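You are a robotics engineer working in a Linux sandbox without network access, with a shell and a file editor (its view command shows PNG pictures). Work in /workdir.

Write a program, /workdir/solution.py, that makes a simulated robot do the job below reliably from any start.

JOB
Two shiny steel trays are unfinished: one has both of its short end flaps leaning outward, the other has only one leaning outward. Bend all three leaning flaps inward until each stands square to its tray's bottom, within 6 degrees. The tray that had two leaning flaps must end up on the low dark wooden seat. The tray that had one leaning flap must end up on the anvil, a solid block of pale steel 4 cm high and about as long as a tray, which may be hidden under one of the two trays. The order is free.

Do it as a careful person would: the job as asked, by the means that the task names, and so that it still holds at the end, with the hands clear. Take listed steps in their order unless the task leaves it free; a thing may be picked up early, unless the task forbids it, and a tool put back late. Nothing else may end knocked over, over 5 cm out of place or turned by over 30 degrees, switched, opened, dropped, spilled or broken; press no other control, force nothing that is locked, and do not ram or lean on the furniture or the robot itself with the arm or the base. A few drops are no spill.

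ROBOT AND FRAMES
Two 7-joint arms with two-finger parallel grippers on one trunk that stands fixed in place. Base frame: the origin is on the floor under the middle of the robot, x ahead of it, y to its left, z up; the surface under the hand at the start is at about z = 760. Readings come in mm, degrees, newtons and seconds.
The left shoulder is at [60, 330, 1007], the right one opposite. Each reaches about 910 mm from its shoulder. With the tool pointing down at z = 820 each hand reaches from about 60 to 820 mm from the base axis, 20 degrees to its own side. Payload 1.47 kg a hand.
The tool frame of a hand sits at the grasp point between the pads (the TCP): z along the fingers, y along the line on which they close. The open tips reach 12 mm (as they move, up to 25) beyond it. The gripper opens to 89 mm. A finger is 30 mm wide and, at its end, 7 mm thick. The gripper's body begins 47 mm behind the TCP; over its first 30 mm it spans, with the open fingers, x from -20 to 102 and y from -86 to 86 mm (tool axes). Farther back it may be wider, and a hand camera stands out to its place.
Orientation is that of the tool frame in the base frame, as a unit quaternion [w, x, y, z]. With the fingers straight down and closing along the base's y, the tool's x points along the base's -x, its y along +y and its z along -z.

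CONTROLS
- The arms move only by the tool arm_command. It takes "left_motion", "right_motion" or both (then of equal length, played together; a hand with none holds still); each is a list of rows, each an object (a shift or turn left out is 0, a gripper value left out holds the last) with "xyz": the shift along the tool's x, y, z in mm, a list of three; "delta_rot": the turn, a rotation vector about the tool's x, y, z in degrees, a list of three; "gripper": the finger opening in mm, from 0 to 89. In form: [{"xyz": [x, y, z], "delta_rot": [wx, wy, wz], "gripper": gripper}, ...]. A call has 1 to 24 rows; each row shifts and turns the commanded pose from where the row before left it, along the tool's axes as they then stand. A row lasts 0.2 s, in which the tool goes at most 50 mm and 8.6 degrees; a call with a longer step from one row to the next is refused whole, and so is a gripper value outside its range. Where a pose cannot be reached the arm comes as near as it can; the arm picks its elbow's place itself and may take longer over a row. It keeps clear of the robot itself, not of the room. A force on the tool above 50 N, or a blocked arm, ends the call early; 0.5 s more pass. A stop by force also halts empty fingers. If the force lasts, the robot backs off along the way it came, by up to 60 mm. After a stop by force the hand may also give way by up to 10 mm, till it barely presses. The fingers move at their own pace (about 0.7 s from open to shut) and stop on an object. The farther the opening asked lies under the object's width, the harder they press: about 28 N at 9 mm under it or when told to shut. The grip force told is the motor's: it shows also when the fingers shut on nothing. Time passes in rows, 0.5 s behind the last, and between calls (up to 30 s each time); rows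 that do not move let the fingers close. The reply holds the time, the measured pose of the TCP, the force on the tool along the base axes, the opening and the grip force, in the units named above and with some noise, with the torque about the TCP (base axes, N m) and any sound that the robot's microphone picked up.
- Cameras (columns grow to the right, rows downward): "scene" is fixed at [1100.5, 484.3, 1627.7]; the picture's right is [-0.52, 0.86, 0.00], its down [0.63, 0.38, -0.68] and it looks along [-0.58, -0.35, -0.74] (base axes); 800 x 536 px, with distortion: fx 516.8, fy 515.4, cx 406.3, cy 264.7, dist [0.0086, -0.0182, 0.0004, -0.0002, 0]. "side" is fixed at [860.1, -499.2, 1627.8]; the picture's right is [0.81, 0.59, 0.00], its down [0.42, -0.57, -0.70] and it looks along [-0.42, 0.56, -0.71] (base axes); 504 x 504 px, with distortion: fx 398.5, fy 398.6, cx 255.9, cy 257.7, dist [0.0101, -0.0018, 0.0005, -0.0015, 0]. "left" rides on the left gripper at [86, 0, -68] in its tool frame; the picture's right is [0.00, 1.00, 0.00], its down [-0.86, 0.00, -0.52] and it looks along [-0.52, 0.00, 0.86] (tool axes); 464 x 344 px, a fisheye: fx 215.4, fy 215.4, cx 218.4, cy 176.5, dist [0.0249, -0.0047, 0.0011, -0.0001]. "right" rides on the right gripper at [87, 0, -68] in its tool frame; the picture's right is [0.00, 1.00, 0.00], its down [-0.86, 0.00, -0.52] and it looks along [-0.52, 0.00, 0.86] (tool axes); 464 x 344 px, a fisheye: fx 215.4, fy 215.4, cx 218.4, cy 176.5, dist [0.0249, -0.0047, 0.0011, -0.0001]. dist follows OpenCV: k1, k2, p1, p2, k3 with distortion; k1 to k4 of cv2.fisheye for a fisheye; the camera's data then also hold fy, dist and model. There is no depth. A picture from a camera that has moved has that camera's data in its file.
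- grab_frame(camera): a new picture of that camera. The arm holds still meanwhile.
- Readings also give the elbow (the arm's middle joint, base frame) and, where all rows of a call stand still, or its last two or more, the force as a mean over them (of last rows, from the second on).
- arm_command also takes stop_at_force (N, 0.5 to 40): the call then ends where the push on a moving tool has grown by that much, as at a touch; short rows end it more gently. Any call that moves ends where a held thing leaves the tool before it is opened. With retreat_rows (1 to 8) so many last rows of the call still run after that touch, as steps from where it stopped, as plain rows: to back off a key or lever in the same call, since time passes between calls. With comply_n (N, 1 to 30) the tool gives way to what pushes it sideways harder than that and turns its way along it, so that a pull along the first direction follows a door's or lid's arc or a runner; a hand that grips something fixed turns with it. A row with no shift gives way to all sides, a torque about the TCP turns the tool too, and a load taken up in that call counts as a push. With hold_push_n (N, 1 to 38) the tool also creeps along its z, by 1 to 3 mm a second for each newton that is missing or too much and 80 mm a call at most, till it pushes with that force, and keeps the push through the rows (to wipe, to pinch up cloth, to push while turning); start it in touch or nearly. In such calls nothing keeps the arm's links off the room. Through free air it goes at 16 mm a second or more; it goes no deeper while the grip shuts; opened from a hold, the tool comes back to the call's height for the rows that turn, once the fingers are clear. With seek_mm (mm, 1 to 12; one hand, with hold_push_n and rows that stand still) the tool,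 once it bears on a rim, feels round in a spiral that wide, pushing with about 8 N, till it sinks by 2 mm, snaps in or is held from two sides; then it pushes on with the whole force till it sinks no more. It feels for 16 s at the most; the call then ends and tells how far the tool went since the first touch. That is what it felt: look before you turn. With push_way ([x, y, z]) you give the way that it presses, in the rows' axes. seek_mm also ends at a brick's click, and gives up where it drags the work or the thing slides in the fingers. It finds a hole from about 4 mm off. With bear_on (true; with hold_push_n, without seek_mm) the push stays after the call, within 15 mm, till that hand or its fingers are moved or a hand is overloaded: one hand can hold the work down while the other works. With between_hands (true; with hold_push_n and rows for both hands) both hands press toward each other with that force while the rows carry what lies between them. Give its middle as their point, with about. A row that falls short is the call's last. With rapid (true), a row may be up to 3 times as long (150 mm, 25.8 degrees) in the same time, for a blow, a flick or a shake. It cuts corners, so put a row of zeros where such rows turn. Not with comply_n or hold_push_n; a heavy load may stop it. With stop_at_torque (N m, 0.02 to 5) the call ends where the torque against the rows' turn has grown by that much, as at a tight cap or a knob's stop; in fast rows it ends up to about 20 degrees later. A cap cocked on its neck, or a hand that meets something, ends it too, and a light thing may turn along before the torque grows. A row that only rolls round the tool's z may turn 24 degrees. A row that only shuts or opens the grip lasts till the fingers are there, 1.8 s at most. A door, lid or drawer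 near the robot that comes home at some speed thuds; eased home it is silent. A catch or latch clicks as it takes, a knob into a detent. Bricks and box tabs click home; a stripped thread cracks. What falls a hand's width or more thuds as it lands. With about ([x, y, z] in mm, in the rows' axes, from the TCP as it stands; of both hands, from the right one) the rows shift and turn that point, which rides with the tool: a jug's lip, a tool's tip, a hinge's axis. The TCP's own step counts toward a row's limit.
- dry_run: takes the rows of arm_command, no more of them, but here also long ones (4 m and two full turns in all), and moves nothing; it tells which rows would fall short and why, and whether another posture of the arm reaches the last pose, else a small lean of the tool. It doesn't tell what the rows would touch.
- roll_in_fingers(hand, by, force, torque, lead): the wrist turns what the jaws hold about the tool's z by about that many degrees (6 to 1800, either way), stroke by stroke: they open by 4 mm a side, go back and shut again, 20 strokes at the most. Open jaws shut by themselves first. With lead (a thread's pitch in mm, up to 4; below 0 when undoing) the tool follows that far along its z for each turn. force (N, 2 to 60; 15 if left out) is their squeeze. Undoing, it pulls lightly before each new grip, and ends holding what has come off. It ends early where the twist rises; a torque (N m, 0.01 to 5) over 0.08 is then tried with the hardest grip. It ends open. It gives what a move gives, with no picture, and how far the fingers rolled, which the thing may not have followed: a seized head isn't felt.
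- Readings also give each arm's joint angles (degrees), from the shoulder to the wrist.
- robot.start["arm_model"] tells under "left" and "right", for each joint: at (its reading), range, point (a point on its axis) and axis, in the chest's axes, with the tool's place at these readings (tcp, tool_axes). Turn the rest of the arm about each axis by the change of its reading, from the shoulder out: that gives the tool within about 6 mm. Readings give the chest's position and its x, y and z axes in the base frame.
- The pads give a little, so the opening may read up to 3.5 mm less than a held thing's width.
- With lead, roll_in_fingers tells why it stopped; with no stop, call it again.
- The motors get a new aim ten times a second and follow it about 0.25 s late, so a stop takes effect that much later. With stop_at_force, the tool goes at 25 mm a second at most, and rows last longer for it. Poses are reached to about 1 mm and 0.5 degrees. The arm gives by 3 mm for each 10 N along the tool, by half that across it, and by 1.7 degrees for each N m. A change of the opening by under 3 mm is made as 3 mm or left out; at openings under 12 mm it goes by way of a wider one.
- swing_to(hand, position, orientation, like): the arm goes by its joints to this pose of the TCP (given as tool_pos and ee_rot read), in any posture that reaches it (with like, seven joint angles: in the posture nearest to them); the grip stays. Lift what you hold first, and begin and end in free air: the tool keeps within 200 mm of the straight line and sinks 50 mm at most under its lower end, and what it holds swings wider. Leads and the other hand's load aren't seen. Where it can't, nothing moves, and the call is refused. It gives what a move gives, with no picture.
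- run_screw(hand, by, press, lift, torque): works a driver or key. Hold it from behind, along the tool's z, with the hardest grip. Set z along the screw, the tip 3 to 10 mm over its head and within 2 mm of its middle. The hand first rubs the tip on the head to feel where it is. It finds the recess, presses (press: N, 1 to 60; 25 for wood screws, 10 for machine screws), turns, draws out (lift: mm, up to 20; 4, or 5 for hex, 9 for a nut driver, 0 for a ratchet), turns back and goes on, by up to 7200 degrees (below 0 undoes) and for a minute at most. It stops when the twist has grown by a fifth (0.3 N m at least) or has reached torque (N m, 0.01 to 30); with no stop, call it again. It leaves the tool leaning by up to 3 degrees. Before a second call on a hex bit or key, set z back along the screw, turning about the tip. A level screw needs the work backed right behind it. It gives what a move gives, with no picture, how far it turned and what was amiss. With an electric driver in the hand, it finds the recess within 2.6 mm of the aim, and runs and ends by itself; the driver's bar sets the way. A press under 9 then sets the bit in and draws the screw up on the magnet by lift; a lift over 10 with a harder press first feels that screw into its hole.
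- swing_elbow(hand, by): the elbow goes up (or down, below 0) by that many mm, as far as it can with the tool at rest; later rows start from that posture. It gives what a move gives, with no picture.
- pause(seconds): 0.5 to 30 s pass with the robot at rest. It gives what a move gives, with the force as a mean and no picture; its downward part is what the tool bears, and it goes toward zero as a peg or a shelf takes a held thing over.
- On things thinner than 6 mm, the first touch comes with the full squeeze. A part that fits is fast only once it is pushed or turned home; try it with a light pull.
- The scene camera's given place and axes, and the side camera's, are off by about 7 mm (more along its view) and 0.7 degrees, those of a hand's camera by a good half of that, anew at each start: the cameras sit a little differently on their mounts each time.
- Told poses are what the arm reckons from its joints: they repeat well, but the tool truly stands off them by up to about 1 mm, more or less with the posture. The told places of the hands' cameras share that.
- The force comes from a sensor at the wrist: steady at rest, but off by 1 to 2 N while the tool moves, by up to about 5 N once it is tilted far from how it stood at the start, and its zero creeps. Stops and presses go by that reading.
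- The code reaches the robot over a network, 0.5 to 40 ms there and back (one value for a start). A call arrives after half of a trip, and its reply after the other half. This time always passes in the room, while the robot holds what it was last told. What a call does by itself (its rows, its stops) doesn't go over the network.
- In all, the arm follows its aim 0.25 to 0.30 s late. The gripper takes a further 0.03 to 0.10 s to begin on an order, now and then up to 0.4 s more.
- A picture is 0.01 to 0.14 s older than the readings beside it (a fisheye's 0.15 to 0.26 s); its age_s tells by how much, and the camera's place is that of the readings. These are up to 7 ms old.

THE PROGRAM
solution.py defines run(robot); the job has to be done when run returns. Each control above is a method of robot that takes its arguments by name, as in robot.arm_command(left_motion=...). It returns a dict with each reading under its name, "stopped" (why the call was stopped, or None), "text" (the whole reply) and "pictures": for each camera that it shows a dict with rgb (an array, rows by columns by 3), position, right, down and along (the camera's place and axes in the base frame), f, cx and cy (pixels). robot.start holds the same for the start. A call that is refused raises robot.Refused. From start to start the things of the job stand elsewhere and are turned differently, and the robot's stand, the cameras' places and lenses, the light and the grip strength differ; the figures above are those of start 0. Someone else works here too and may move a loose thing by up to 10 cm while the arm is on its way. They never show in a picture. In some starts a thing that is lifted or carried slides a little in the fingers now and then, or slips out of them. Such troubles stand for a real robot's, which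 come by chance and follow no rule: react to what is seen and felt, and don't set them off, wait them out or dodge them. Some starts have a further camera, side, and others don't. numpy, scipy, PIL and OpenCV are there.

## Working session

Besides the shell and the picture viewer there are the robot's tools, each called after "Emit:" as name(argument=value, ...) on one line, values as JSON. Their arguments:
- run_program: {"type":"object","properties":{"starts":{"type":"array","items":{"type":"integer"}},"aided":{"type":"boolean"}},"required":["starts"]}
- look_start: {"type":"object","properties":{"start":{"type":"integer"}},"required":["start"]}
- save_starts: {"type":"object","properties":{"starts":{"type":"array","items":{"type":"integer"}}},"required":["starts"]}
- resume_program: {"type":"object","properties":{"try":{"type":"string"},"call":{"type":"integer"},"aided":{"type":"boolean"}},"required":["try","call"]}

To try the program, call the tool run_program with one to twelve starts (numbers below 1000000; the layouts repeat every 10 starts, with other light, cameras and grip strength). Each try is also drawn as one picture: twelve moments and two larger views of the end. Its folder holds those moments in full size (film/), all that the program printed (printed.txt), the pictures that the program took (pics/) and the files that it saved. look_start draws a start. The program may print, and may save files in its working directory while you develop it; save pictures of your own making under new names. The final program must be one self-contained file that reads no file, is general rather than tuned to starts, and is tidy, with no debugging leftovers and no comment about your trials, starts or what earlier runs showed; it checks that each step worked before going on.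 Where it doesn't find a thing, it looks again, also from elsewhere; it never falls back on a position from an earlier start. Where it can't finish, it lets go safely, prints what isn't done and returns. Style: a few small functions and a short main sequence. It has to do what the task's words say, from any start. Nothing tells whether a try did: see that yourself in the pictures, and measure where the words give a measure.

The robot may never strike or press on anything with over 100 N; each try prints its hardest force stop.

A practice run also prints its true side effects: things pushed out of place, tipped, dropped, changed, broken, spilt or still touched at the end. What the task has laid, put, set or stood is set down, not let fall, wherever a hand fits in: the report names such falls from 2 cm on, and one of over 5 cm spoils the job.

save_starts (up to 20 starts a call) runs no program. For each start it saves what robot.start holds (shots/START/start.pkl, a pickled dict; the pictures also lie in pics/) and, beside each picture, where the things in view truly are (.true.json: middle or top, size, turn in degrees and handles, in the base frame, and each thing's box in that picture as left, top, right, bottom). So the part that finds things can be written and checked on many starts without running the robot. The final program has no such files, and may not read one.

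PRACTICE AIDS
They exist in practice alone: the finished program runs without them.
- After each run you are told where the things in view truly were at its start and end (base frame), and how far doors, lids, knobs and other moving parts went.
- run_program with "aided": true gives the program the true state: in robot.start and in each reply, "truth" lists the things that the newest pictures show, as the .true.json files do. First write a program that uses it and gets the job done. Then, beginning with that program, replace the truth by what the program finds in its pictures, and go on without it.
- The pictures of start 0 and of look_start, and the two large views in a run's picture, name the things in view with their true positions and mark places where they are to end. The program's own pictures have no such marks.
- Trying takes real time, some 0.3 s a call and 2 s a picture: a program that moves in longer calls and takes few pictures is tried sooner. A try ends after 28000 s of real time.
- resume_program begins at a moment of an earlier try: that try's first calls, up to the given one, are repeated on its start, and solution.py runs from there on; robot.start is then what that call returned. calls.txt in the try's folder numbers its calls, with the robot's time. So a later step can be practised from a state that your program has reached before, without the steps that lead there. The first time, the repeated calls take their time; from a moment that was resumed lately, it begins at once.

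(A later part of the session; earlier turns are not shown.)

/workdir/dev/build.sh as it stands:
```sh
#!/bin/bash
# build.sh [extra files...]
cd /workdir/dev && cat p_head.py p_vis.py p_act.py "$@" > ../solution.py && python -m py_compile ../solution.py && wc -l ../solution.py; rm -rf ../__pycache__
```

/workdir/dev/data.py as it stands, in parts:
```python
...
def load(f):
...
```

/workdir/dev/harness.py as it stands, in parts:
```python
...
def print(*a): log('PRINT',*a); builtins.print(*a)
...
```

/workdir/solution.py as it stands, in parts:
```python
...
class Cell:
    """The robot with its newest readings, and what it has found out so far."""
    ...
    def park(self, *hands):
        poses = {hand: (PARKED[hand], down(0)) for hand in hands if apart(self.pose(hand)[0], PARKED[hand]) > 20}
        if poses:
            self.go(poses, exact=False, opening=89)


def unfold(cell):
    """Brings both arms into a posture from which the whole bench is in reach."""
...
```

Emit:
run_program(starts=[60,61,62,63,64,65,66,67,68,69])

```text
start 60: the program ran to its end; ended at 285 s after 167 calls; force stops 0; side effects: none; picture: runs/015_start60/film.png
truly, at the start (base frame, mm): end flap middle [490.0, -1.0, 821.0], turned to 62.0 degrees (shut 0.0, open 90.0); end flap middle [490.0, 201.0, 821.0], turned to 62.0 degrees (shut 0.0, open 90.0); half-closed steel tray middle [490.0, 100.0, 800.0], turned -90.0 degrees; low wooden seat middle [785.0, 311.0, 789.0], turned 153.0 degrees; unclosed steel tray middle [378.0, -129.0, 760.0], turned -165.0 degrees; anvil block top [490.0, 100.0, 800.0], turned -90.0 degrees; end flap middle [281.0, -156.0, 781.0], turned to 62.0 degrees (shut 0.0, open 90.0); long flap middle [363.0, -76.0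, 784.0], turned to 90.0 degrees (shut 0.0, open 90.0); end flap middle [465.0, -105.0, 784.0], turned to 90.0 degrees (shut 0.0, open 90.0); long flap middle [393.0, -182.0, 784.0], turned to 90.0 degrees (shut 0.0, open 90.0); long flap middle [435.0, 100.0, 824.0], turned to 90.0 degrees (shut 0.0, open 90.0); long flap middle [545.0, 100.0, 824.0], turned to 90.0 degrees (shut 0.0, open 90.0); steel anvil block middle [490.0, 100.0, 780.0], turned -90.0 degrees; small steel tray middle [640.0, -325.0, 917.0], turned -168.0 degrees; small steel tray middle [608.0, -327.0, 811.0], turned -97.0 degrees; small steel tray middle [632.0, -254.0, 781.0], turned -101.0 degrees
truly, at the end (base frame, mm): end flap middle [864.0, 270.0, 842.0], turned to 89.8 degrees (shut 0.0, open 90.0); end flap middle [703.0, 351.0, 842.0], turned to 90.5 degrees (shut 0.0, open 90.0); half-closed steel tray middle [783.0, 311.0, 818.0], turned -27.0 degrees; low wooden seat middle [785.0, 311.0, 789.0], turned 153.0 degrees; unclosed steel tray middle [490.0, 102.0, 800.0], turned 90.0 degrees; anvil block top [490.0, 100.0, 800.0], turned -90.0 degrees; end flap middle [491.0, 192.0, 824.0], turned to 89.3 degrees (shut 0.0, open 90.0); small steel tray middle [640.0, -325.0, 917.0], turned -168.0 degrees; small steel tray middle [669.0, -394.0, 927.0], turned -150.0 degrees; small steel tray middle [608.0, -327.0, 811.0], turned -97.0 degrees; steel tray middle [653.0, -355.0, 864.0], turned -113.0 degrees; red basin middle [518.0, 703.0, 834.0], turned -81.0 degrees; old orange basin middle [518.0, 703.0, 823.0], turned -90.0 degrees; long flap middle [435.0, 102.0, 824.0], turned to 90.0 degrees (shut 0.0, open 90.0); small steel tray middle [632.0, -254.0, 781.0], turned -101.0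 degrees; large steel tray middle [751.0, -459.0, 858.0], turned 67.0 degrees
truly, parts that move: end flap turns from 0 (shut) to 90 (open) degrees: 62 at the start, 62 to 62 on the way, 62 at the end; end flap turns from 0 (shut) to 90 (open) degrees: 62 at the start, 62 to 90.5 on the way, 90.5 at the end; end flap turns from 0 (shut) to 90 (open) degrees: 62 at the start, 62 to 62 on the way, 62 at the end; long flap turns from 0 (shut) to 90 (open) degrees: 90 at the start, 90 to 90 on the way, 90 at the end; end flap turns from 0 (shut) to 90 (open) degrees: 90 at the start, 90 to 90 on the way, 90 at the end; long flap turns from 0 (shut) to 90 (open) degrees: 90 at the start, 90 to 90 on the way, 90 at the end; long flap turns from 0 (shut) to 90 (open) degrees: 90 at the start, 90 to 90 on the way, 90 at the end; long flap turns from 0 (shut) to 90 (open) degrees: 90 at the start, 90 to 90 on the way, 90 at the end
Done: the tray with two leaning flaps is square and stands on the seat.
Done: the tray with one leaning flap is square and stands on the anvil.

start 61: the program ran to its end; ended at 264 s after 162 calls; force stops 0; side effects: none; picture: runs/015_start61/film.png
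truly, at the start (base frame, mm): end flap middle [490.0, 49.0, 821.0], turned to 62.0 degrees (shut 0.0, open 90.0); end flap middle [490.0, 251.0, 821.0], turned to 62.0 degrees (shut 0.0, open 90.0); half-closed steel tray middle [490.0, 150.0, 800.0], turned -90.0 degrees; low wooden seat middle [766.0, 329.0, 789.0], turned -117.0 degrees; unclosed steel tray middle [454.0, -82.0, 760.0], turned -109.0 degrees; anvil block top [490.0, 150.0, 800.0], turned -90.0 degrees; end flap middle [421.0, -177.0, 781.0], turned to 62.0 degrees (shut 0.0, open 90.0); long flap middle [435.0, 150.0, 824.0], turned to 90.0 degrees (shut 0.0, open 90.0); long flap middle [545.0, 150.0, 824.0], turned to 90.0 degrees (shut 0.0, open 90.0); steel anvil block middle [490.0, 150.0, 780.0], turned -90.0 degrees; long flap middle [402.0, -64.0, 784.0], turned to 90.0 degrees (shut 0.0, open 90.0); long flap middle [506.0, -100.0, 784.0], turned to 90.0 degrees (shut 0.0, open 90.0); end flap middle [484.0, 3.0, 784.0], turned to 90.0 degrees (shut 0.0, open 90.0); small steel tray middle [640.0, -275.0, 917.0], turned -168.0 degrees; small steel tray middle [608.0, -277.0, 811.0], turned -97.0 degrees; small steel tray middle [669.0, -344.0, 927.0], turned -150.0 degrees
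truly, at the end (base frame, mm): end flap middle [725.0, 249.0, 842.0], turned to 89.2 degrees (shut 0.0, open 90.0); end flap middle [809.0, 408.0, 842.0], turned to 89.6 degrees (shut 0.0, open 90.0); half-closed steel tray middle [767.0, 329.0, 818.0], turned -118.0 degrees; low wooden seat middle [766.0, 329.0, 789.0], turned -117.0 degrees; unclosed steel tray middle [491.0, 150.0, 800.0], turned -90.0 degrees; anvil block top [490.0, 150.0, 800.0], turned -90.0 degrees; end flap middle [490.0, 60.0, 824.0], turned to 89.4 degrees (shut 0.0, open 90.0); end flap middle [491.0, 240.0, 824.0], turned to 90.7 degrees (shut 0.0, open 90.0); small steel tray middle [669.0, -344.0, 927.0], turned -150.0 degrees; small steel tray middle [640.0, -275.0, 917.0], turned -168.0 degrees; steel tray middle [653.0, -305.0, 864.0], turned -113.0 degrees; small steel tray middle [608.0, -277.0, 811.0], turned -97.0 degrees; long flap middle [436.0, 151.0, 824.0], turned to 90.0 degrees (shut 0.0, open 90.0); long flap middle [546.0, 150.0, 824.0], turned to 90.0 degrees (shut 0.0, open 90.0); long flap middle [718.0, 354.0, 842.0], turned to 90.0 degrees (shut 0.0, open 90.0); steel anvil block middle [490.0, 150.0, 780.0], turned -90.0 degrees
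truly, parts that move: end flap turns from 0 (shut) to 90 (open) degrees: 62 at the start, 62 to 89.4 on the way, 89.4 at the end; end flap turns from 0 (shut) to 90 (open) degrees: 62 at the start, 62 to 90 on the way, 90 at the end; end flap turns from 0 (shut) to 90 (open) degrees: 62 at the start, 62 to 62 on the way, 62 at the end; long flap turns from 0 (shut) to 90 (open) degrees: 90 at the start, 90 to 90 on the way, 90 at the end; long flap turns from 0 (shut) to 90 (open) degrees: 90 at the start, 90 to 90 on the way, 90 at the end; long flap turns from 0 (shut) to 90 (open) degrees: 90 at the start, 90 to 90 on the way, 90 at the end; long flap turns from 0 (shut) to 90 (open) degrees: 90 at the start, 90 to 90 on the way, 90 at the end; end flap turns from 0 (shut) to 90 (open) degrees: 90 at the start, 90 to 90 on the way, 90 at the end
Done: the tray with two leaning flaps is square and stands on the seat.
Done: the tray with one leaning flap is square and stands on the anvil.

start 62: the program ran to its end; ended at 278 s after 164 calls; force stops 0; side effects: none; picture: runs/015_start62/film.png
truly, at the start (base frame, mm): end flap middle [540.0, 49.0, 821.0], turned to 62.0 degrees (shut 0.0, open 90.0); end flap middle [540.0, 251.0, 821.0], turned to 62.0 degrees (shut 0.0, open 90.0); half-closed steel tray middle [540.0, 150.0, 800.0], turned -90.0 degrees; low wooden seat middle [775.0, 303.0, 789.0], turned -20.0 degrees; unclosed steel tray middle [519.0, -95.0, 760.0], turned 179.0 degrees; anvil block top [540.0, 150.0, 800.0], turned -90.0 degrees; end flap middle [418.0, -94.0, 781.0], turned to 62.0 degrees (shut 0.0, open 90.0); long flap middle [518.0, -150.0, 784.0], turned to 90.0 degrees (shut 0.0, open 90.0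); long flap middle [520.0, -40.0, 784.0], turned to 90.0 degrees (shut 0.0, open 90.0); end flap middle [609.0, -96.0, 784.0], turned to 90.0 degrees (shut 0.0, open 90.0); small steel tray middle [690.0, -275.0, 917.0], turned -168.0 degrees; long flap middle [485.0, 150.0, 824.0], turned to 90.0 degrees (shut 0.0, open 90.0); small steel tray middle [658.0, -277.0, 811.0], turned -97.0 degrees; small steel tray middle [682.0, -204.0, 781.0], turned -101.0 degrees; steel tray middle [703.0, -305.0, 864.0], turned -113.0 degrees; small steel tray middle [719.0, -344.0, 927.0], turned -150.0 degrees
truly, at the end (base frame, mm): end flap middle [857.0, 273.0, 842.0], turned to 89.4 degrees (shut 0.0, open 90.0); end flap middle [687.0, 333.0, 842.0], turned to 89.8 degrees (shut 0.0, open 90.0); half-closed steel tray middle [772.0, 303.0, 818.0], turned -19.0 degrees; low wooden seat middle [775.0, 303.0, 789.0], turned -20.0 degrees; unclosed steel tray middle [541.0, 151.0, 800.0], turned 90.0 degrees; anvil block top [540.0, 150.0, 800.0], turned -90.0 degrees; end flap middle [541.0, 241.0, 824.0], turned to 88.9 degrees (shut 0.0, open 90.0); small steel tray middle [719.0, -344.0, 927.0], turned -150.0 degrees; small steel tray middle [690.0, -275.0, 917.0], turned -168.0 degrees; long flap middle [486.0, 150.0, 824.0], turned to 90.0 degrees (shut 0.0, open 90.0); small steel tray middle [658.0, -277.0, 811.0], turned -97.0 degrees; steel tray middle [703.0, -305.0, 864.0], turned -113.0 degrees; long flap middle [596.0, 151.0, 824.0], turned to 90.0 degrees (shut 0.0, open 90.0); steel anvil block middle [540.0, 150.0, 780.0], turned -90.0 degrees
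truly, parts that move: end flap turns from 0 (shut) to 90 (open) degrees: 62 at the start, 62 to 90 on the way, 90 at the end; end flap turns from 0 (shut) to 90 (open) degrees: 62 at the start, 62 to 62 on the way, 62 at the end; end flap turns from 0 (shut) to 90 (open) degrees: 62 at the start, 62 to 62 on the way, 62 at the end; long flap turns from 0 (shut) to 90 (open) degrees: 90 at the start, 90 to 90 on the way, 90 at the end; long flap turns from 0 (shut) to 90 (open) degrees: 90 at the start, 90 to 90 on the way, 90 at the end; end flap turns from 0 (shut) to 90 (open) degrees: 90 at the start, 90 to 90 on the way, 90 at the end; long flap turns from 0 (shut) to 90 (open) degrees: 90 at the start, 90 to 90 on the way, 90 at the end; long flap turns from 0 (shut) to 90 (open) degrees: 90 at the start, 90 to 90 on the way, 90 at the end
Done: the tray with two leaning flaps is square and stands on the seat.
Done: the tray with one leaning flap is square and stands on the anvil.

start 63: the program ran to its end; ended at 276 s after 165 calls; force stops 0; side effects: none; picture: runs/015_start63/film.png
truly, at the start (base frame, mm): end flap middle [443.0, 0.0, 821.0], turned to 62.0 degrees (shut 0.0, open 90.0); end flap middle [440.0, 202.0, 821.0], turned to 62.0 degrees (shut 0.0, open 90.0); half-closed steel tray middle [441.0, 101.0, 800.0], turned -89.0 degrees; low wooden seat middle [663.0, 273.0, 789.0], turned -118.0 degrees; unclosed steel tray middle [372.0, -102.0, 760.0], turned 37.0 degrees; anvil block top [440.0, 100.0, 800.0], turned -90.0 degrees; end flap middle [453.0, -41.0, 781.0], turned to 62.0 degrees (shut 0.0, open 90.0); long flap middle [339.0, -58.0, 784.0], turned to 90.0 degrees (shut 0.0, open 90.0); long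 flap middle [405.0, -146.0, 784.0], turned to 90.0 degrees (shut 0.0, open 90.0); end flap middle [300.0, -156.0, 784.0], turned to 90.0 degrees (shut 0.0, open 90.0); long flap middle [386.0, 100.0, 824.0], turned to 90.0 degrees (shut 0.0, open 90.0); long flap middle [496.0, 102.0, 824.0], turned to 90.0 degrees (shut 0.0, open 90.0); steel anvil block middle [440.0, 100.0, 780.0], turned -90.0 degrees; small steel tray middle [590.0, -325.0, 917.0], turned -168.0 degrees; small steel tray middle [558.0, -327.0, 811.0], turned -97.0 degrees; small steel tray middle [582.0, -254.0, 781.0], turned -101.0 degrees
truly, at the end (base frame, mm): end flap middle [620.0, 195.0, 842.0], turned to 90.3 degrees (shut 0.0, open 90.0); end flap middle [706.0, 353.0, 842.0], turned to 89.2 degrees (shut 0.0, open 90.0); half-closed steel tray middle [663.0, 274.0, 818.0], turned -118.0 degrees; low wooden seat middle [663.0, 273.0, 789.0], turned -118.0 degrees; unclosed steel tray middle [441.0, 103.0, 800.0], turned 90.0 degrees; anvil block top [440.0, 100.0, 800.0], turned -90.0 degrees; end flap middle [441.0, 193.0, 824.0], turned to 89.5 degrees (shut 0.0, open 90.0); small steel tray middle [619.0, -394.0, 927.0], turned -150.0 degrees; small steel tray middle [590.0, -325.0, 917.0], turned -168.0 degrees; steel tray middle [603.0, -355.0, 864.0], turned -113.0 degrees; small steel tray middle [558.0, -327.0, 811.0], turned -97.0 degrees; long flap middle [614.0, 300.0, 842.0], turned to 90.0 degrees (shut 0.0, open 90.0); red basin middle [468.0, 703.0, 834.0], turned -81.0 degrees; old orange basin middle [468.0, 703.0, 823.0], turned -90.0 degrees; large steel tray middle [701.0, -459.0, 858.0], turned 67.0 degrees; small steel tray middle [582.0, -254.0, 781.0],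 turned -101.0 degrees
truly, parts that move: end flap turns from 0 (shut) to 90 (open) degrees: 62 at the start, 62 to 90.3 on the way, 90.3 at the end; end flap turns from 0 (shut) to 90 (open) degrees: 62 at the start, 62 to 62 on the way, 62 at the end; end flap turns from 0 (shut) to 90 (open) degrees: 62 at the start, 62 to 62 on the way, 62 at the end; long flap turns from 0 (shut) to 90 (open) degrees: 90 at the start, 90 to 90 on the way, 90 at the end; long flap turns from 0 (shut) to 90 (open) degrees: 90 at the start, 90 to 90 on the way, 90 at the end; end flap turns from 0 (shut) to 90 (open) degrees: 90 at the start, 90 to 90 on the way, 90 at the end; long flap turns from 0 (shut) to 90 (open) degrees: 90 at the start, 90 to 90 on the way, 90 at the end; long flap turns from 0 (shut) to 90 (open) degrees: 90 at the start, 90 to 90 on the way, 90 at the end
Done: the tray with two leaning flaps is square and stands on the seat.
Done: the tray with one leaning flap is square and stands on the anvil.

start 64: the program ran to its end; ended at 274 s after 166 calls; force stops 0; side effects: none; picture: runs/015_start64/film.png
truly, at the start (base frame, mm): end flap middle [540.0, -51.0, 821.0], turned to 62.0 degrees (shut 0.0, open 90.0); end flap middle [540.0, 151.0, 821.0], turned to 62.0 degrees (shut 0.0, open 90.0); half-closed steel tray middle [540.0, 50.0, 800.0], turned -90.0 degrees; low wooden seat middle [782.0, 169.0, 789.0], turned 162.0 degrees; unclosed steel tray middle [505.0, -207.0, 760.0], turned -85.0 degrees; anvil block top [540.0, 50.0, 800.0], turned -90.0 degrees; end flap middle [514.0, -308.0, 781.0], turned to 62.0 degrees (shut 0.0, open 90.0); long flap middle [485.0, 50.0, 824.0], turned to 90.0 degrees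 (shut 0.0, open 90.0); long flap middle [595.0, 50.0, 824.0], turned to 90.0 degrees (shut 0.0, open 90.0); steel anvil block middle [540.0, 50.0, 780.0], turned -90.0 degrees; long flap middle [450.0, -212.0, 784.0], turned to 90.0 degrees (shut 0.0, open 90.0); end flap middle [497.0, -117.0, 784.0], turned to 90.0 degrees (shut 0.0, open 90.0); long flap middle [560.0, -202.0, 784.0], turned to 90.0 degrees (shut 0.0, open 90.0)
truly, at the end (base frame, mm): end flap middle [867.0, 139.0, 842.0], turned to 89.0 degrees (shut 0.0, open 90.0); end flap middle [696.0, 196.0, 842.0], turned to 89.9 degrees (shut 0.0, open 90.0); half-closed steel tray middle [781.0, 168.0, 818.0], turned -18.0 degrees; low wooden seat middle [782.0, 169.0, 789.0], turned 162.0 degrees; unclosed steel tray middle [541.0, 47.0, 800.0], turned -90.0 degrees; anvil block top [540.0, 50.0, 800.0], turned -90.0 degrees; end flap middle [541.0, -43.0, 824.0], turned to 90.0 degrees (shut 0.0, open 90.0); small steel tray middle [690.0, -375.0, 917.0], turned -168.0 degrees; small steel tray middle [719.0, -444.0, 927.0], turned -150.0 degrees; small steel tray middle [658.0, -377.0, 811.0], turned -97.0 degrees; red basin middle [568.0, 653.0, 834.0], turned -81.0 degrees; steel tray middle [703.0, -405.0, 864.0], turned -113.0 degrees; old orange basin middle [568.0, 653.0, 823.0], turned -90.0 degrees; end flap middle [542.0, 137.0, 824.0], turned to 90.7 degrees (shut 0.0, open 90.0); small steel tray middle [682.0, -304.0, 781.0], turned -101.0 degrees
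truly, parts that move: end flap turns from 0 (shut) to 90 (open) degrees: 62 at the start, 62 to 62 on the way, 62 at the end; end flap turns from 0 (shut) to 90 (open) degrees: 62 at the start, 62 to 62 on the way, 62 at the end; end flap turns from 0 (shut) to 90 (open) degrees: 62 at the start, 62 to 62 on the way, 62 at the end; long flap turns from 0 (shut) to 90 (open) degrees: 90 at the start, 90 to 90 on the way, 90 at the end; long flap turns from 0 (shut) to 90 (open) degrees: 90 at the start, 90 to 90 on the way, 90 at the end; long flap turns from 0 (shut) to 90 (open) degrees: 90 at the start, 90 to 90 on the way, 90 at the end; end flap turns from 0 (shut) to 90 (open) degrees: 90 at the start, 90 to 90 on the way, 90 at the end; long flap turns from 0 (shut) to 90 (open) degrees: 90 at the start, 90 to 90 on the way, 90 at the end
Done: the tray with two leaning flaps is square and stands on the seat.
Done: the tray with one leaning flap is square and stands on the anvil.

start 65: the program ran to its end; ended at 261 s after 162 calls; force stops 0; side effects: none; picture: runs/015_start65/film.png
truly, at the start (base frame, mm): end flap middle [440.0, -1.0, 821.0], turned to 62.0 degrees (shut 0.0, open 90.0); end flap middle [440.0, 201.0, 821.0], turned to 62.0 degrees (shut 0.0, open 90.0); half-closed steel tray middle [440.0, 100.0, 800.0], turned -90.0 degrees; low wooden seat middle [670.0, 200.0, 789.0], turned -90.0 degrees; unclosed steel tray middle [385.0, -107.0, 760.0], turned 90.0 degrees; anvil block top [440.0, 100.0, 800.0], turned -90.0 degrees; end flap middle [385.0, -6.0, 781.0], turned to 62.0 degrees (shut 0.0, open 90.0); small steel tray middle [590.0, -325.0, 917.0], turned -168.0 degrees; long flap middle [440.0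, -107.0, 784.0], turned to 90.0 degrees (shut 0.0, open 90.0); end flap middle [385.0, -197.0, 784.0], turned to 90.0 degrees (shut 0.0, open 90.0); long flap middle [330.0, -107.0, 784.0], turned to 90.0 degrees (shut 0.0, open 90.0); small steel tray middle [558.0, -327.0, 811.0], turned -97.0 degrees; small steel tray middle [619.0, -394.0, 927.0], turned -150.0 degrees; long flap middle [385.0, 100.0, 824.0], turned to 90.0 degrees (shut 0.0, open 90.0); steel tray middle [603.0, -355.0, 864.0], turned -113.0 degrees; steel tray middle [696.0, -210.0, 870.0], turned 163.0 degrees
truly, at the end (base frame, mm): end flap middle [670.0, 110.0, 842.0], turned to 89.2 degrees (shut 0.0, open 90.0); end flap middle [669.0, 290.0, 842.0], turned to 89.9 degrees (shut 0.0, open 90.0); half-closed steel tray middle [669.0, 200.0, 818.0], turned -90.0 degrees; low wooden seat middle [670.0, 200.0, 789.0], turned -90.0 degrees; unclosed steel tray middle [440.0, 100.0, 800.0], turned 90.0 degrees; anvil block top [440.0, 100.0, 800.0], turned -90.0 degrees; end flap middle [440.0, 190.0, 824.0], turned to 89.9 degrees (shut 0.0, open 90.0); small steel tray middle [619.0, -394.0, 927.0], turned -150.0 degrees; small steel tray middle [590.0, -325.0, 917.0], turned -168.0 degrees; steel tray middle [603.0, -355.0, 864.0], turned -113.0 degrees; small steel tray middle [558.0, -327.0, 811.0], turned -97.0 degrees; red basin middle [468.0, 703.0, 834.0], turned -81.0 degrees; old orange basin middle [468.0, 703.0, 823.0], turned -90.0 degrees; large steel tray middle [701.0, -459.0, 858.0], turned 67.0 degrees; long flap middle [614.0, 200.0, 842.0], turned to 90.0 degrees (shut 0.0, open 90.0); small steel tray middle [582.0, -254.0, 781.0], turned -101.0 degrees
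truly, parts that move: end flap turns from 0 (shut) to 90 (open) degrees: 62 at the start, 62 to 62 on the way, 62 at the end; end flap turns from 0 (shut) to 90 (open) degrees: 62 at the start, 62 to 89.9 on the way, 89.9 at the end; end flap turns from 0 (shut) to 90 (open) degrees: 62 at the start, 62 to 62 on the way, 62 at the end; long flap turns from 0 (shut) to 90 (open) degrees: 90 at the start, 90 to 90 on the way, 90 at the end; end flap turns from 0 (shut) to 90 (open) degrees: 90 at the start, 90 to 90 on the way, 90 at the end; long flap turns from 0 (shut) to 90 (open) degrees: 90 at the start, 90 to 90 on the way, 90 at the end; long flap turns from 0 (shut) to 90 (open) degrees: 90 at the start, 90 to 90 on the way, 90 at the end; long flap turns from 0 (shut) to 90 (open) degrees: 90 at the start, 90 to 90 on the way, 90 at the end
Done: the tray with two leaning flaps is square and stands on the seat.
Done: the tray with one leaning flap is square and stands on the anvil.

start 66: the program ran to its end; ended at 275 s after 162 calls; force stops 0; side effects: none; picture: runs/015_start66/film.png
truly, at the start (base frame, mm): end flap middle [490.0, 49.0, 821.0], turned to 62.0 degrees (shut 0.0, open 90.0); end flap middle [490.0, 251.0, 821.0], turned to 62.0 degrees (shut 0.0, open 90.0); half-closed steel tray middle [490.0, 150.0, 800.0], turned -90.0 degrees; low wooden seat middle [793.0, 310.0, 789.0], turned -10.0 degrees; unclosed steel tray middle [529.0, -38.0, 760.0], turned 5.0 degrees; anvil block top [490.0, 150.0, 800.0], turned -90.0 degrees; end flap middle [630.0, -28.0, 781.0], turned to 62.0 degrees (shut 0.0, open 90.0); end flap middle [439.0, -47.0, 784.0], turned to 90.0 degrees (shut 0.0, open 90.0); long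 flap middle [534.0, -93.0, 784.0], turned to 90.0 degrees (shut 0.0, open 90.0); small steel tray middle [640.0, -275.0, 917.0], turned -168.0 degrees; long flap middle [524.0, 17.0, 784.0], turned to 90.0 degrees (shut 0.0, open 90.0); long flap middle [435.0, 150.0, 824.0], turned to 90.0 degrees (shut 0.0, open 90.0); small steel tray middle [608.0, -277.0, 811.0], turned -97.0 degrees; small steel tray middle [669.0, -344.0, 927.0], turned -150.0 degrees; steel tray middle [653.0, -305.0, 864.0], turned -113.0 degrees; small steel tray middle [632.0, -204.0, 781.0], turned -101.0 degrees
truly, at the end (base frame, mm): end flap middle [881.0, 293.0, 842.0], turned to 89.0 degrees (shut 0.0, open 90.0); end flap middle [703.0, 324.0, 842.0], turned to 89.2 degrees (shut 0.0, open 90.0); half-closed steel tray middle [792.0, 309.0, 818.0], turned -10.0 degrees; low wooden seat middle [793.0, 310.0, 789.0], turned -10.0 degrees; unclosed steel tray middle [490.0, 150.0, 800.0], turned -91.0 degrees; anvil block top [490.0, 150.0, 800.0], turned -90.0 degrees; end flap middle [489.0, 59.0, 824.0], turned to 89.8 degrees (shut 0.0, open 90.0); end flap middle [491.0, 239.0, 824.0], turned to 90.2 degrees (shut 0.0, open 90.0); small steel tray middle [669.0, -344.0, 927.0], turned -150.0 degrees; small steel tray middle [640.0, -275.0, 917.0], turned -168.0 degrees; steel tray middle [653.0, -305.0, 864.0], turned -113.0 degrees; small steel tray middle [608.0, -277.0, 811.0], turned -97.0 degrees; long flap middle [435.0, 150.0, 824.0], turned to 90.0 degrees (shut 0.0, open 90.0); long flap middle [545.0, 149.0, 824.0], turned to 90.0 degrees (shut 0.0, open 90.0); steel anvil block middle [490.0, 150.0, 780.0], turned -90.0 degrees; red basin middle [518.0, 753.0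, 834.0], turned -81.0 degrees
truly, parts that move: end flap turns from 0 (shut) to 90 (open) degrees: 62 at the start, 62 to 62 on the way, 62 at the end; end flap turns from 0 (shut) to 90 (open) degrees: 62 at the start, 62 to 62 on the way, 62 at the end; end flap turns from 0 (shut) to 90 (open) degrees: 62 at the start, 62 to 62 on the way, 62 at the end; end flap turns from 0 (shut) to 90 (open) degrees: 90 at the start, 90 to 90 on the way, 90 at the end; long flap turns from 0 (shut) to 90 (open) degrees: 90 at the start, 90 to 90 on the way, 90 at the end; long flap turns from 0 (shut) to 90 (open) degrees: 90 at the start, 90 to 90 on the way, 90 at the end; long flap turns from 0 (shut) to 90 (open) degrees: 90 at the start, 90 to 90 on the way, 90 at the end; long flap turns from 0 (shut) to 90 (open) degrees: 90 at the start, 90 to 90 on the way, 90 at the end
Done: the tray with two leaning flaps is square and stands on the seat.
Done: the tray with one leaning flap is square and stands on the anvil.

start 67: the program ran to its end; ended at 279 s after 167 calls; force stops 0; side effects: none; picture: runs/015_start67/film.png
truly, at the start (base frame, mm): end flap middle [540.0, -1.0, 821.0], turned to 62.0 degrees (shut 0.0, open 90.0); end flap middle [540.0, 201.0, 821.0], turned to 62.0 degrees (shut 0.0, open 90.0); half-closed steel tray middle [540.0, 100.0, 800.0], turned -90.0 degrees; low wooden seat middle [808.0, 293.0, 789.0], turned -133.0 degrees; unclosed steel tray middle [493.0, -101.0, 760.0], turned -84.0 degrees; anvil block top [540.0, 100.0, 800.0], turned -90.0 degrees; end flap middle [504.0, -201.0, 781.0], turned to 62.0 degrees (shut 0.0, open 90.0); long flap middle [485.0, 100.0, 824.0], turned to 90.0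 degrees (shut 0.0, open 90.0); long flap middle [595.0, 100.0, 824.0], turned to 90.0 degrees (shut 0.0, open 90.0); steel anvil block middle [540.0, 100.0, 780.0], turned -90.0 degrees; long flap middle [438.0, -107.0, 784.0], turned to 90.0 degrees (shut 0.0, open 90.0); end flap middle [484.0, -11.0, 784.0], turned to 90.0 degrees (shut 0.0, open 90.0); long flap middle [548.0, -95.0, 784.0], turned to 90.0 degrees (shut 0.0, open 90.0); small steel tray middle [690.0, -325.0, 917.0], turned -168.0 degrees
truly, at the end (base frame, mm): end flap middle [747.0, 228.0, 842.0], turned to 89.7 degrees (shut 0.0, open 90.0); end flap middle [871.0, 359.0, 842.0], turned to 89.9 degrees (shut 0.0, open 90.0); half-closed steel tray middle [809.0, 294.0, 818.0], turned -133.0 degrees; low wooden seat middle [808.0, 293.0, 789.0], turned -133.0 degrees; unclosed steel tray middle [541.0, 99.0, 800.0], turned -91.0 degrees; anvil block top [540.0, 100.0, 800.0], turned -90.0 degrees; end flap middle [540.0, 9.0, 824.0], turned to 89.9 degrees (shut 0.0, open 90.0); small steel tray middle [690.0, -325.0, 917.0], turned -168.0 degrees; small steel tray middle [719.0, -394.0, 927.0], turned -150.0 degrees; end flap middle [542.0, 189.0, 824.0], turned to 90.5 degrees (shut 0.0, open 90.0); small steel tray middle [658.0, -327.0, 811.0], turned -97.0 degrees; steel tray middle [703.0, -355.0, 864.0], turned -113.0 degrees; red basin middle [568.0, 703.0, 834.0], turned -81.0 degrees; old orange basin middle [568.0, 703.0, 823.0], turned -90.0 degrees; long flap middle [486.0, 100.0, 824.0], turned to 90.0 degrees (shut 0.0, open 90.0)
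truly, parts that move: end flap turns from 0 (shut) to 90 (open) degrees: 62 at the start, 62 to 62 on the way, 62 at the end; end flap turns from 0 (shut) to 90 (open) degrees: 62 at the start, 62 to 62 on the way, 62 at the end; end flap turns from 0 (shut) to 90 (open) degrees: 62 at the start, 62 to 62 on the way, 62 at the end; long flap turns from 0 (shut) to 90 (open) degrees: 90 at the start, 90 to 90 on the way, 90 at the end; long flap turns from 0 (shut) to 90 (open) degrees: 90 at the start, 90 to 90 on the way, 90 at the end; long flap turns from 0 (shut) to 90 (open) degrees: 90 at the start, 90 to 90 on the way, 90 at the end; end flap turns from 0 (shut) to 90 (open) degrees: 90 at the start, 90 to 90 on the way, 90 at the end; long flap turns from 0 (shut) to 90 (open) degrees: 90 at the start, 90 to 90 on the way, 90 at the end
Done: the tray with two leaning flaps is square and stands on the seat.
Done: the tray with one leaning flap is square and stands on the anvil.

start 68: the program ran to its end; ended at 275 s after 202 calls; force stops 0; side effects: none; picture: runs/015_start68/film.png
truly, at the start (base frame, mm): end flap middle [490.0, -1.0, 821.0], turned to 62.0 degrees (shut 0.0, open 90.0); end flap middle [490.0, 201.0, 821.0], turned to 62.0 degrees (shut 0.0, open 90.0); half-closed steel tray middle [490.0, 100.0, 800.0], turned -90.0 degrees; low wooden seat middle [819.0, 301.0, 789.0], turned -94.0 degrees; unclosed steel tray middle [502.0, -124.0, 760.0], turned 87.0 degrees; anvil block top [490.0, 100.0, 800.0], turned -90.0 degrees; end flap middle [507.0, -23.0, 781.0], turned to 62.0 degrees (shut 0.0, open 90.0); long flap middle [447.0, -121.0, 784.0], turned to 90.0 degrees (shut 0.0, open 90.0); long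 flap middle [435.0, 100.0, 824.0], turned to 90.0 degrees (shut 0.0, open 90.0); end flap middle [497.0, -214.0, 784.0], turned to 90.0 degrees (shut 0.0, open 90.0); long flap middle [545.0, 100.0, 824.0], turned to 90.0 degrees (shut 0.0, open 90.0); long flap middle [557.0, -127.0, 784.0], turned to 90.0 degrees (shut 0.0, open 90.0); steel anvil block middle [490.0, 100.0, 780.0], turned -90.0 degrees; small steel tray middle [640.0, -325.0, 917.0], turned -168.0 degrees; small steel tray middle [608.0, -327.0, 811.0], turned -97.0 degrees; small steel tray middle [632.0, -254.0, 781.0], turned -101.0 degrees
truly, at the end (base frame, mm): end flap middle [811.0, 214.0, 842.0], turned to 89.5 degrees (shut 0.0, open 90.0); end flap middle [825.0, 393.0, 842.0], turned to 89.9 degrees (shut 0.0, open 90.0); half-closed steel tray middle [818.0, 304.0, 818.0], turned -94.0 degrees; low wooden seat middle [819.0, 301.0, 789.0], turned -94.0 degrees; unclosed steel tray middle [487.0, 98.0, 800.0], turned 89.0 degrees; anvil block top [490.0, 100.0, 800.0], turned -90.0 degrees; end flap middle [489.0, 199.0, 821.0], turned to 62.0 degrees (shut 0.0, open 90.0); long flap middle [763.0, 308.0, 842.0], turned to 90.0 degrees (shut 0.0, open 90.0); long flap middle [873.0, 299.0, 842.0], turned to 90.0 degrees (shut 0.0, open 90.0); long flap middle [542.0, 97.0, 824.0], turned to 90.0 degrees (shut 0.0, open 90.0); small steel tray middle [640.0, -325.0, 917.0], turned -168.0 degrees; small steel tray middle [669.0, -394.0, 927.0], turned -150.0 degrees; small steel tray middle [608.0, -327.0, 811.0], turned -97.0 degrees; steel tray middle [653.0, -355.0, 864.0], turned -113.0 degrees; steel anvil block middle [490.0, 100.0, 780.0], turned -90.0 degrees; long flap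 middle [432.0, 99.0, 824.0], turned to 90.0 degrees (shut 0.0, open 90.0)
truly, parts that move: end flap turns from 0 (shut) to 90 (open) degrees: 62 at the start, 62 to 62 on the way, 62 at the end; end flap turns from 0 (shut) to 90 (open) degrees: 62 at the start, 62 to 62 on the way, 62 at the end; end flap turns from 0 (shut) to 90 (open) degrees: 62 at the start, 62 to 62 on the way, 62 at the end; long flap turns from 0 (shut) to 90 (open) degrees: 90 at the start, 90 to 90 on the way, 90 at the end; long flap turns from 0 (shut) to 90 (open) degrees: 90 at the start, 90 to 90 on the way, 90 at the end; end flap turns from 0 (shut) to 90 (open) degrees: 90 at the start, 90 to 90 on the way, 90 at the end; long flap turns from 0 (shut) to 90 (open) degrees: 90 at the start, 90 to 90 on the way, 90 at the end; long flap turns from 0 (shut) to 90 (open) degrees: 90 at the start, 90 to 90 on the way, 90 at the end
Setback: a hand can't get to its place.
Setback: a hand can't get to its place.
Setback: a hand can't get to its place.
Setback: a hand can't get to its place.
Setback: a hand can't get to its place.
Done: the tray with two leaning flaps is square and stands on the seat.
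Done: the tray with one leaning flap is square and stands on the anvil.

start 69: the program ran to its end; ended at 270 s after 163 calls; force stops 0; side effects: none; picture: runs/015_start69/film.png
truly, at the start (base frame, mm): end flap middle [490.0, -51.0, 821.0], turned to 62.0 degrees (shut 0.0, open 90.0); end flap middle [490.0, 151.0, 821.0], turned to 62.0 degrees (shut 0.0, open 90.0); half-closed steel tray middle [490.0, 50.0, 800.0], turned -90.0 degrees; low wooden seat middle [715.0, 224.0, 789.0], turned 72.0 degrees; unclosed steel tray middle [398.0, -163.0, 760.0], turned 37.0 degrees; anvil block top [490.0, 50.0, 800.0], turned -90.0 degrees; end flap middle [478.0, -102.0, 781.0], turned to 62.0 degrees (shut 0.0, open 90.0); long flap middle [365.0, -119.0, 784.0], turned to 90.0 degrees (shut 0.0, open 90.0); end flap middle [326.0, -218.0, 784.0], turned to 90.0 degrees (shut 0.0, open 90.0); long flap middle [431.0, -207.0, 784.0], turned to 90.0 degrees (shut 0.0, open 90.0); long flap middle [435.0, 50.0, 824.0], turned to 90.0 degrees (shut 0.0, open 90.0); long flap middle [545.0, 50.0, 824.0], turned to 90.0 degrees (shut 0.0, open 90.0); steel anvil block middle [490.0, 50.0, 780.0], turned -90.0 degrees; small steel tray middle [640.0, -375.0, 917.0], turned -168.0 degrees; small steel tray middle [608.0, -377.0, 811.0], turned -97.0 degrees
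truly, at the end (base frame, mm): end flap middle [688.0, 138.0, 842.0], turned to 89.2 degrees (shut 0.0, open 90.0); end flap middle [743.0, 310.0, 842.0], turned to 88.8 degrees (shut 0.0, open 90.0); half-closed steel tray middle [716.0, 224.0, 818.0], turned -108.0 degrees; low wooden seat middle [715.0, 224.0, 789.0], turned 72.0 degrees; unclosed steel tray middle [490.0, 47.0, 800.0], turned 90.0 degrees; anvil block top [490.0, 50.0, 800.0], turned -90.0 degrees; end flap middle [490.0, 137.0, 824.0], turned to 88.3 degrees (shut 0.0, open 90.0); small steel tray middle [640.0, -375.0, 917.0], turned -168.0 degrees; small steel tray middle [669.0, -444.0, 927.0], turned -150.0 degrees; small steel tray middle [608.0, -377.0, 811.0], turned -97.0 degrees; steel tray middle [653.0, -405.0, 864.0], turned -113.0 degrees; red basin middle [518.0, 653.0, 834.0], turned -81.0 degrees; old orange basin middle [518.0, 653.0, 823.0], turned -90.0 degrees; small steel tray middle [632.0, -304.0, 781.0], turned -101.0 degrees; long flap middle [663.0, 241.0, 842.0], turned to 90.0 degrees (shut 0.0, open 90.0); large steel tray middle [751.0, -509.0, 858.0], turned 67.0 degrees
truly, parts that move: end flap turns from 0 (shut) to 90 (open) degrees: 62 at the start, 62 to 62 on the way, 62 at the end; end flap turns from 0 (shut) to 90 (open) degrees: 62 at the start, 62 to 62 on the way, 62 at the end; end flap turns from 0 (shut) to 90 (open) degrees: 62 at the start, 62 to 62 on the way, 62 at the end; long flap turns from 0 (shut) to 90 (open) degrees: 90 at the start, 90 to 90 on the way, 90 at the end; end flap turns from 0 (shut) to 90 (open) degrees: 90 at the start, 90 to 90 on the way, 90 at the end; long flap turns from 0 (shut) to 90 (open) degrees: 90 at the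 start, 90 to 90 on the way, 90 at the end; long flap turns from 0 (shut) to 90 (open) degrees: 90 at the start, 90 to 90 on the way, 90 at the end; long flap turns from 0 (shut) to 90 (open) degrees: 90 at the start, 90 to 90 on the way, 90 at the end
Done: the tray with two leaning flaps is square and stands on the seat.
Done: the tray with one leaning flap is square and stands on the anvil.
```

View /workdir/runs/015_start68/film.png

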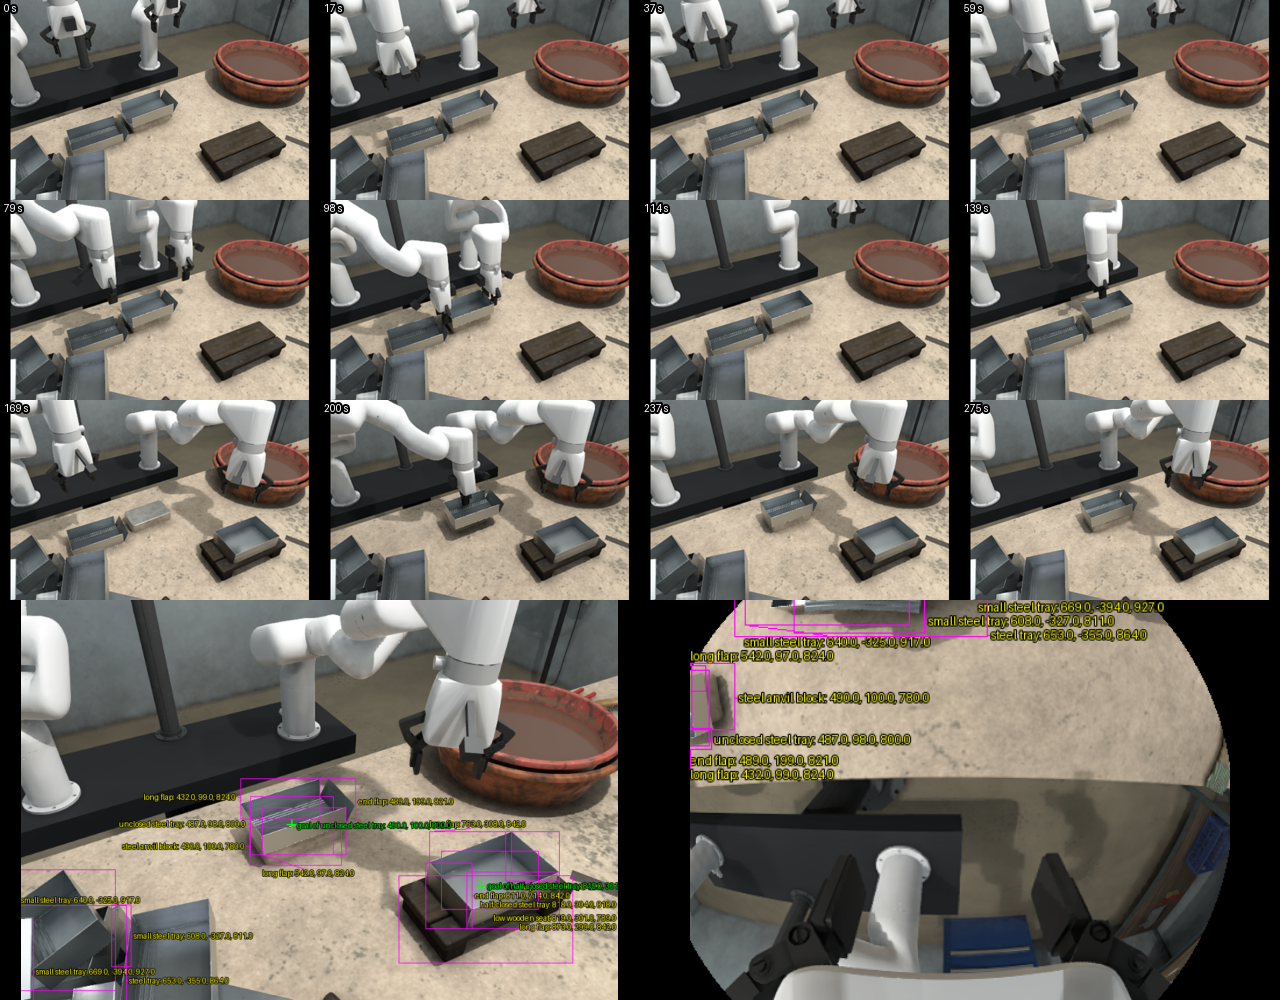

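```bash
cd /workdir/runs/015_start68 && ls pics | tr '\n' ' ' | head -c 1500; echo; cut -c1-170 calls.txt | sed -n '85,202p'
```

```text
000_left.json 000_left.png 000_right.json 000_right.png 000_scene.json 000_scene.png 000_side.json 000_side.png 006_left.json 006_left.png 009_right.json 009_right.png 014_right.json 014_right.png 019_left.json 019_left.png 024_left.json 024_left.png 026_right.json 026_right.png 031_right.json 031_right.png 036_left.json 036_left.png 040_left.json 040_left.png 045_right.json 045_right.png 049_right.json 049_right.png 054_left.json 054_left.png 057_left.json 057_left.png 061_left.json 061_left.png 079_left.json 079_left.png 084_left.json 084_left.png 086_right.json 086_right.png 091_left.json 091_left.png 095_left.json 095_left.png 098_left.json 098_left.png 103_left.json 103_left.png 115_left.json 115_left.png 118_left.json 118_left.png 123_right.json 123_right.png 127_left.json 127_left.png 132_right.json 132_right.png 135_right.json 135_right.png 140_right.json 140_right.png 146_right.json 146_right.png 156_left.json 156_left.png 159_left.json 159_left.png 162_left.json 162_left.png 169_left.json 169_left.png 172_left.json 172_left.png 175_left.json 175_left.png 180_left.json 180_left.png 184_left.json 184_left.png 187_left.json 187_left.png 190_left.json 190_left.png 195_left.json 195_left.png 198_left.json 198_left.png 202_left.json 202_left.png 205_left.json 205_left.png 208_left.json 208_left.png 211_left.json 211_left.png 214_left.json 214_left.png 220_left.json 220_left.png 223_left.json 223_left.png 229_left.json 229_left.png 232_left.json 232_left.png 
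85 146.1 s arm_command
86 150.3 s arm_command
87 152.8 s arm_command
88 154.4 s arm_command
89 156.8 s arm_command
90 157.9 s arm_command
91 159.5 s arm_command
92 160.6 s pause
93 160.6 s grab_frame
94 163.0 s arm_command
95 164.2 s pause
96 164.2 s grab_frame
97 165.9 s arm_command
98 168.7 s arm_command
99 169.8 s pause
100 169.9 s grab_frame
101 173.3 s arm_command
102 174.1 s arm_command
103 175.2 s pause
104 175.2 s grab_frame
105 176.1 s arm_command
106 179.7 s arm_command
107 180.9 s pause
108 180.9 s grab_frame
109 185.0 s arm_command
110 186.1 s pause
111 186.1 s grab_frame
112 189.2 s arm_command
113 191.8 s arm_command
114 193.0 s pause
115 193.0 s grab_frame
116 194.6 s arm_command
117 196.2 s arm_command
118 198.8 s arm_command
119 199.9 s pause
120 200.0 s grab_frame
121 201.2 s arm_command
122 203.7 s arm_command
123 205.3 s arm_command
124 207.1 s arm_command
125 207.9 s arm_command
126 213.1 s arm_command
127 213.9 s arm_command
128 215.0 s pause
129 215.1 s grab_frame
130 216.4 s arm_command
131 217.5 s pause
132 217.5 s grab_frame
133 218.9 s arm_command
134 220.0 s pause
135 220.1 s grab_frame
136 221.7 s arm_command
137 222.5 s arm_command
138 223.5 s arm_command
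139 224.3 s arm_command
140 225.5 s pause
141 225.5 s grab_frame
142 226.9 s arm_command
143 228.0 s pause
144 228.1 s grab_frame
145 228.9 s arm_command
146 230.1 s pause
147 230.1 s grab_frame
148 230.9 s arm_command
149 231.7 s arm_command
150 233.1 s arm_command
151 234.2 s pause
152 234.3 s grab_frame
153 235.7 s arm_command
154 236.8 s pause
155 236.9 s grab_frame
156 238.1 s arm_command
157 239.2 s pause
158 239.2 s grab_frame
159 240.1 s arm_command
160 241.2 s pause
161 241.3 s grab_frame
162 242.7 s arm_command
163 243.5 s arm_command
164 244.8 s arm_command
165 246.0 s pause
166 246.0 s grab_frame
167 247.2 s arm_command
168 248.3 s pause
169 248.4 s grab_frame
170 249.8 s arm_command
171 251.0 s pause
172 251.0 s grab_frame
173 252.2 s arm_command
174 253.4 s pause
175 253.4 s grab_frame
176 254.3 s arm_command
177 255.4 s pause
178 255.5 s grab_frame
179 257.2 s arm_command
180 258.3 s pause
181 258.4 s grab_frame
182 259.2 s arm_command
183 260.4 s pause
184 260.4 s grab_frame
185 261.8 s arm_command
186 262.6 s arm_command
187 263.9 s arm_command
188 265.1 s pause
189 265.1 s grab_frame
190 266.3 s arm_command
191 267.4 s pause
192 267.5 s grab_frame
193 268.3 s arm_command
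194 269.2 s arm_command
195 270.2 s arm_command
196 271.0 s arm_command
197 272.2 s pause
198 272.2 s grab_frame
199 273.4 s arm_command
200 274.5 s pause
201 274.6 s grab_frame
202 275.4 s arm_command
```

```bash
cd /workdir/dev && cp ../solution.py final_v4.bak && cat > x_diag.py <<'EOF'


def run(robot):
    cell=Cell(robot)
    def show(tag):
        r=cell.readings
        print(tag,r['left_tool_pos'],r['left_ee_rot'],r['left_joint angles'],r['left_elbow'],[l for l in r['text'].split('\n') if not l.startswith(('left_','right_','time','chest'))])
    show('start')
    print(list(robot.start))
    cell.park('left');show('park')
    cell.park('left');show('park')
    unfold(cell);show('unfold')
EOF
./build.sh x_diag.py; python - <<'EOF'
import json,glob
for f in sorted(glob.glob('/workdir/runs/015_start68/pics/*_left.json')):
    d=json.load(open(f));print(f[-14:],[round(x) for x in d['position']],[round(x,2) for x in d['along']])
EOF
python - <<'EOF'
import pickle
s=pickle.load(open('/workdir/shots/8/start.pkl','rb'))
for j in s['arm_model']['left']['joints'] if 'joints' in s['arm_model']['left'] else s['arm_model']['left'].items(): print(j)
EOF
```

```text
822 ../solution.py
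/000_left.json [312, 234, 1173] [0.52, -0.0, -0.86]
/006_left.json [615, 414, 1188] [-0.09, -0.51, -0.86]
/019_left.json [549, 126, 1121] [-0.48, -0.17, -0.86]
/024_left.json [615, 414, 1188] [-0.09, -0.5, -0.86]
/036_left.json [522, 43, 1120] [-0.25, 0.45, -0.86]
/040_left.json [524, 151, 1119] [-0.27, -0.45, -0.85]
/054_left.json [554, 96, 1118] [-0.52, 0.0, -0.85]
/057_left.json [546, 119, 1081] [-0.48, -0.17, -0.86]
/061_left.json [488, 330, 1017] [-0.0, -0.52, -0.85]
/079_left.json [546, 76, 1119] [-0.48, 0.18, -0.86]
/084_left.json [615, 414, 1187] [-0.09, -0.51, -0.86]
/091_left.json [809, 297, 1098] [-0.28, 0.04, -0.96]
/095_left.json [550, 114, 1120] [-0.48, -0.17, -0.86]
/098_left.json [436, 6, 1008] [-0.0, 0.52, -0.85]
/103_left.json [436, 7, 898] [0.0, 0.52, -0.86]
/115_left.json [773, 232, 1054] [-0.14, 0.42, -0.9]
/118_left.json [783, 235, 1058] [-0.18, 0.39, -0.9]
/127_left.json [782, 234, 1060] [-0.2, 0.39, -0.9]
/156_left.json [781, 234, 1062] [-0.2, 0.38, -0.9]
/159_left.json [779, 232, 1062] [-0.21, 0.39, -0.9]
/162_left.json [778, 231, 1063] [-0.21, 0.39, -0.9]
/169_left.json [781, 230, 1064] [-0.25, 0.37, -0.89]
/172_left.json [780, 228, 1065] [-0.25, 0.37, -0.89]
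/175_left.json [780, 226, 1065] [-0.26, 0.37, -0.89]
/180_left.json [776, 219, 1066] [-0.27, 0.37, -0.89]
/184_left.json [774, 217, 1067] [-0.27, 0.37, -0.89]
/187_left.json [775, 215, 1067] [-0.28, 0.38, -0.88]
/190_left.json [774, 214, 1068] [-0.29, 0.37, -0.88]
/195_left.json [771, 206, 1069] [-0.3, 0.38, -0.88]
/198_left.json [770, 204, 1069] [-0.3, 0.37, -0.88]
/202_left.json [795, 234, 1090] [-0.38, 0.22, -0.9]
/205_left.json [797, 237, 1090] [-0.38, 0.22, -0.9]
/208_left.json [795, 235, 1091] [-0.38, 0.21, -0.9]
/211_left.json [795, 234, 1091] [-0.39, 0.21, -0.9]
/214_left.json [793, 232, 1092] [-0.39, 0.21, -0.9]
/220_left.json [788, 221, 1091] [-0.4, 0.23, -0.89]
/223_left.json [788, 220, 1092] [-0.4, 0.23, -0.89]
/229_left.json [786, 219, 1091] [-0.41, 0.22, -0.88]
/232_left.json [786, 218, 1092] [-0.43, 0.22, -0.88]
('at', [85.52, -34.55, -48.07, 115.82, -25.01, 88.98, -136.46])
('range', [[-175.0, 175.0], [-116.0, 118.0], [-175.0, 175.0], [-3.0, 181.0], [-175.0, 175.0], [-95.0, 178.0], [-175.0, 175.0]])
('point', [[60.0, 330.0, 0.0], [60.0, 330.0, 0.0], [47.0, 495.6, 241.3], [88.2, 469.9, 261.2], [360.1, 257.2, 325.4], [360.1, 257.2, 325.4], [415.3, 204.9, 228.4]])
('axis', [[0.0, 0.0, -1.0], [0.9969, 0.0781, 0.0], [0.0443, -0.5653, -0.8237], [0.6184, 0.6631, -0.4219], [-0.7256, 0.6879, 0.0177], [0.688, 0.7257, 0.0009], [-0.0007, -0.0006, 1.0]])
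('slides', [False, False, False, False, False, False, False])
('tcp', [415.4, 205.0, 78.6])
('tool_axes', [[-1.0, -0.0011, -0.0007], [-0.0011, 1.0, 0.0006], [0.0007, 0.0006, -1.0]])
```

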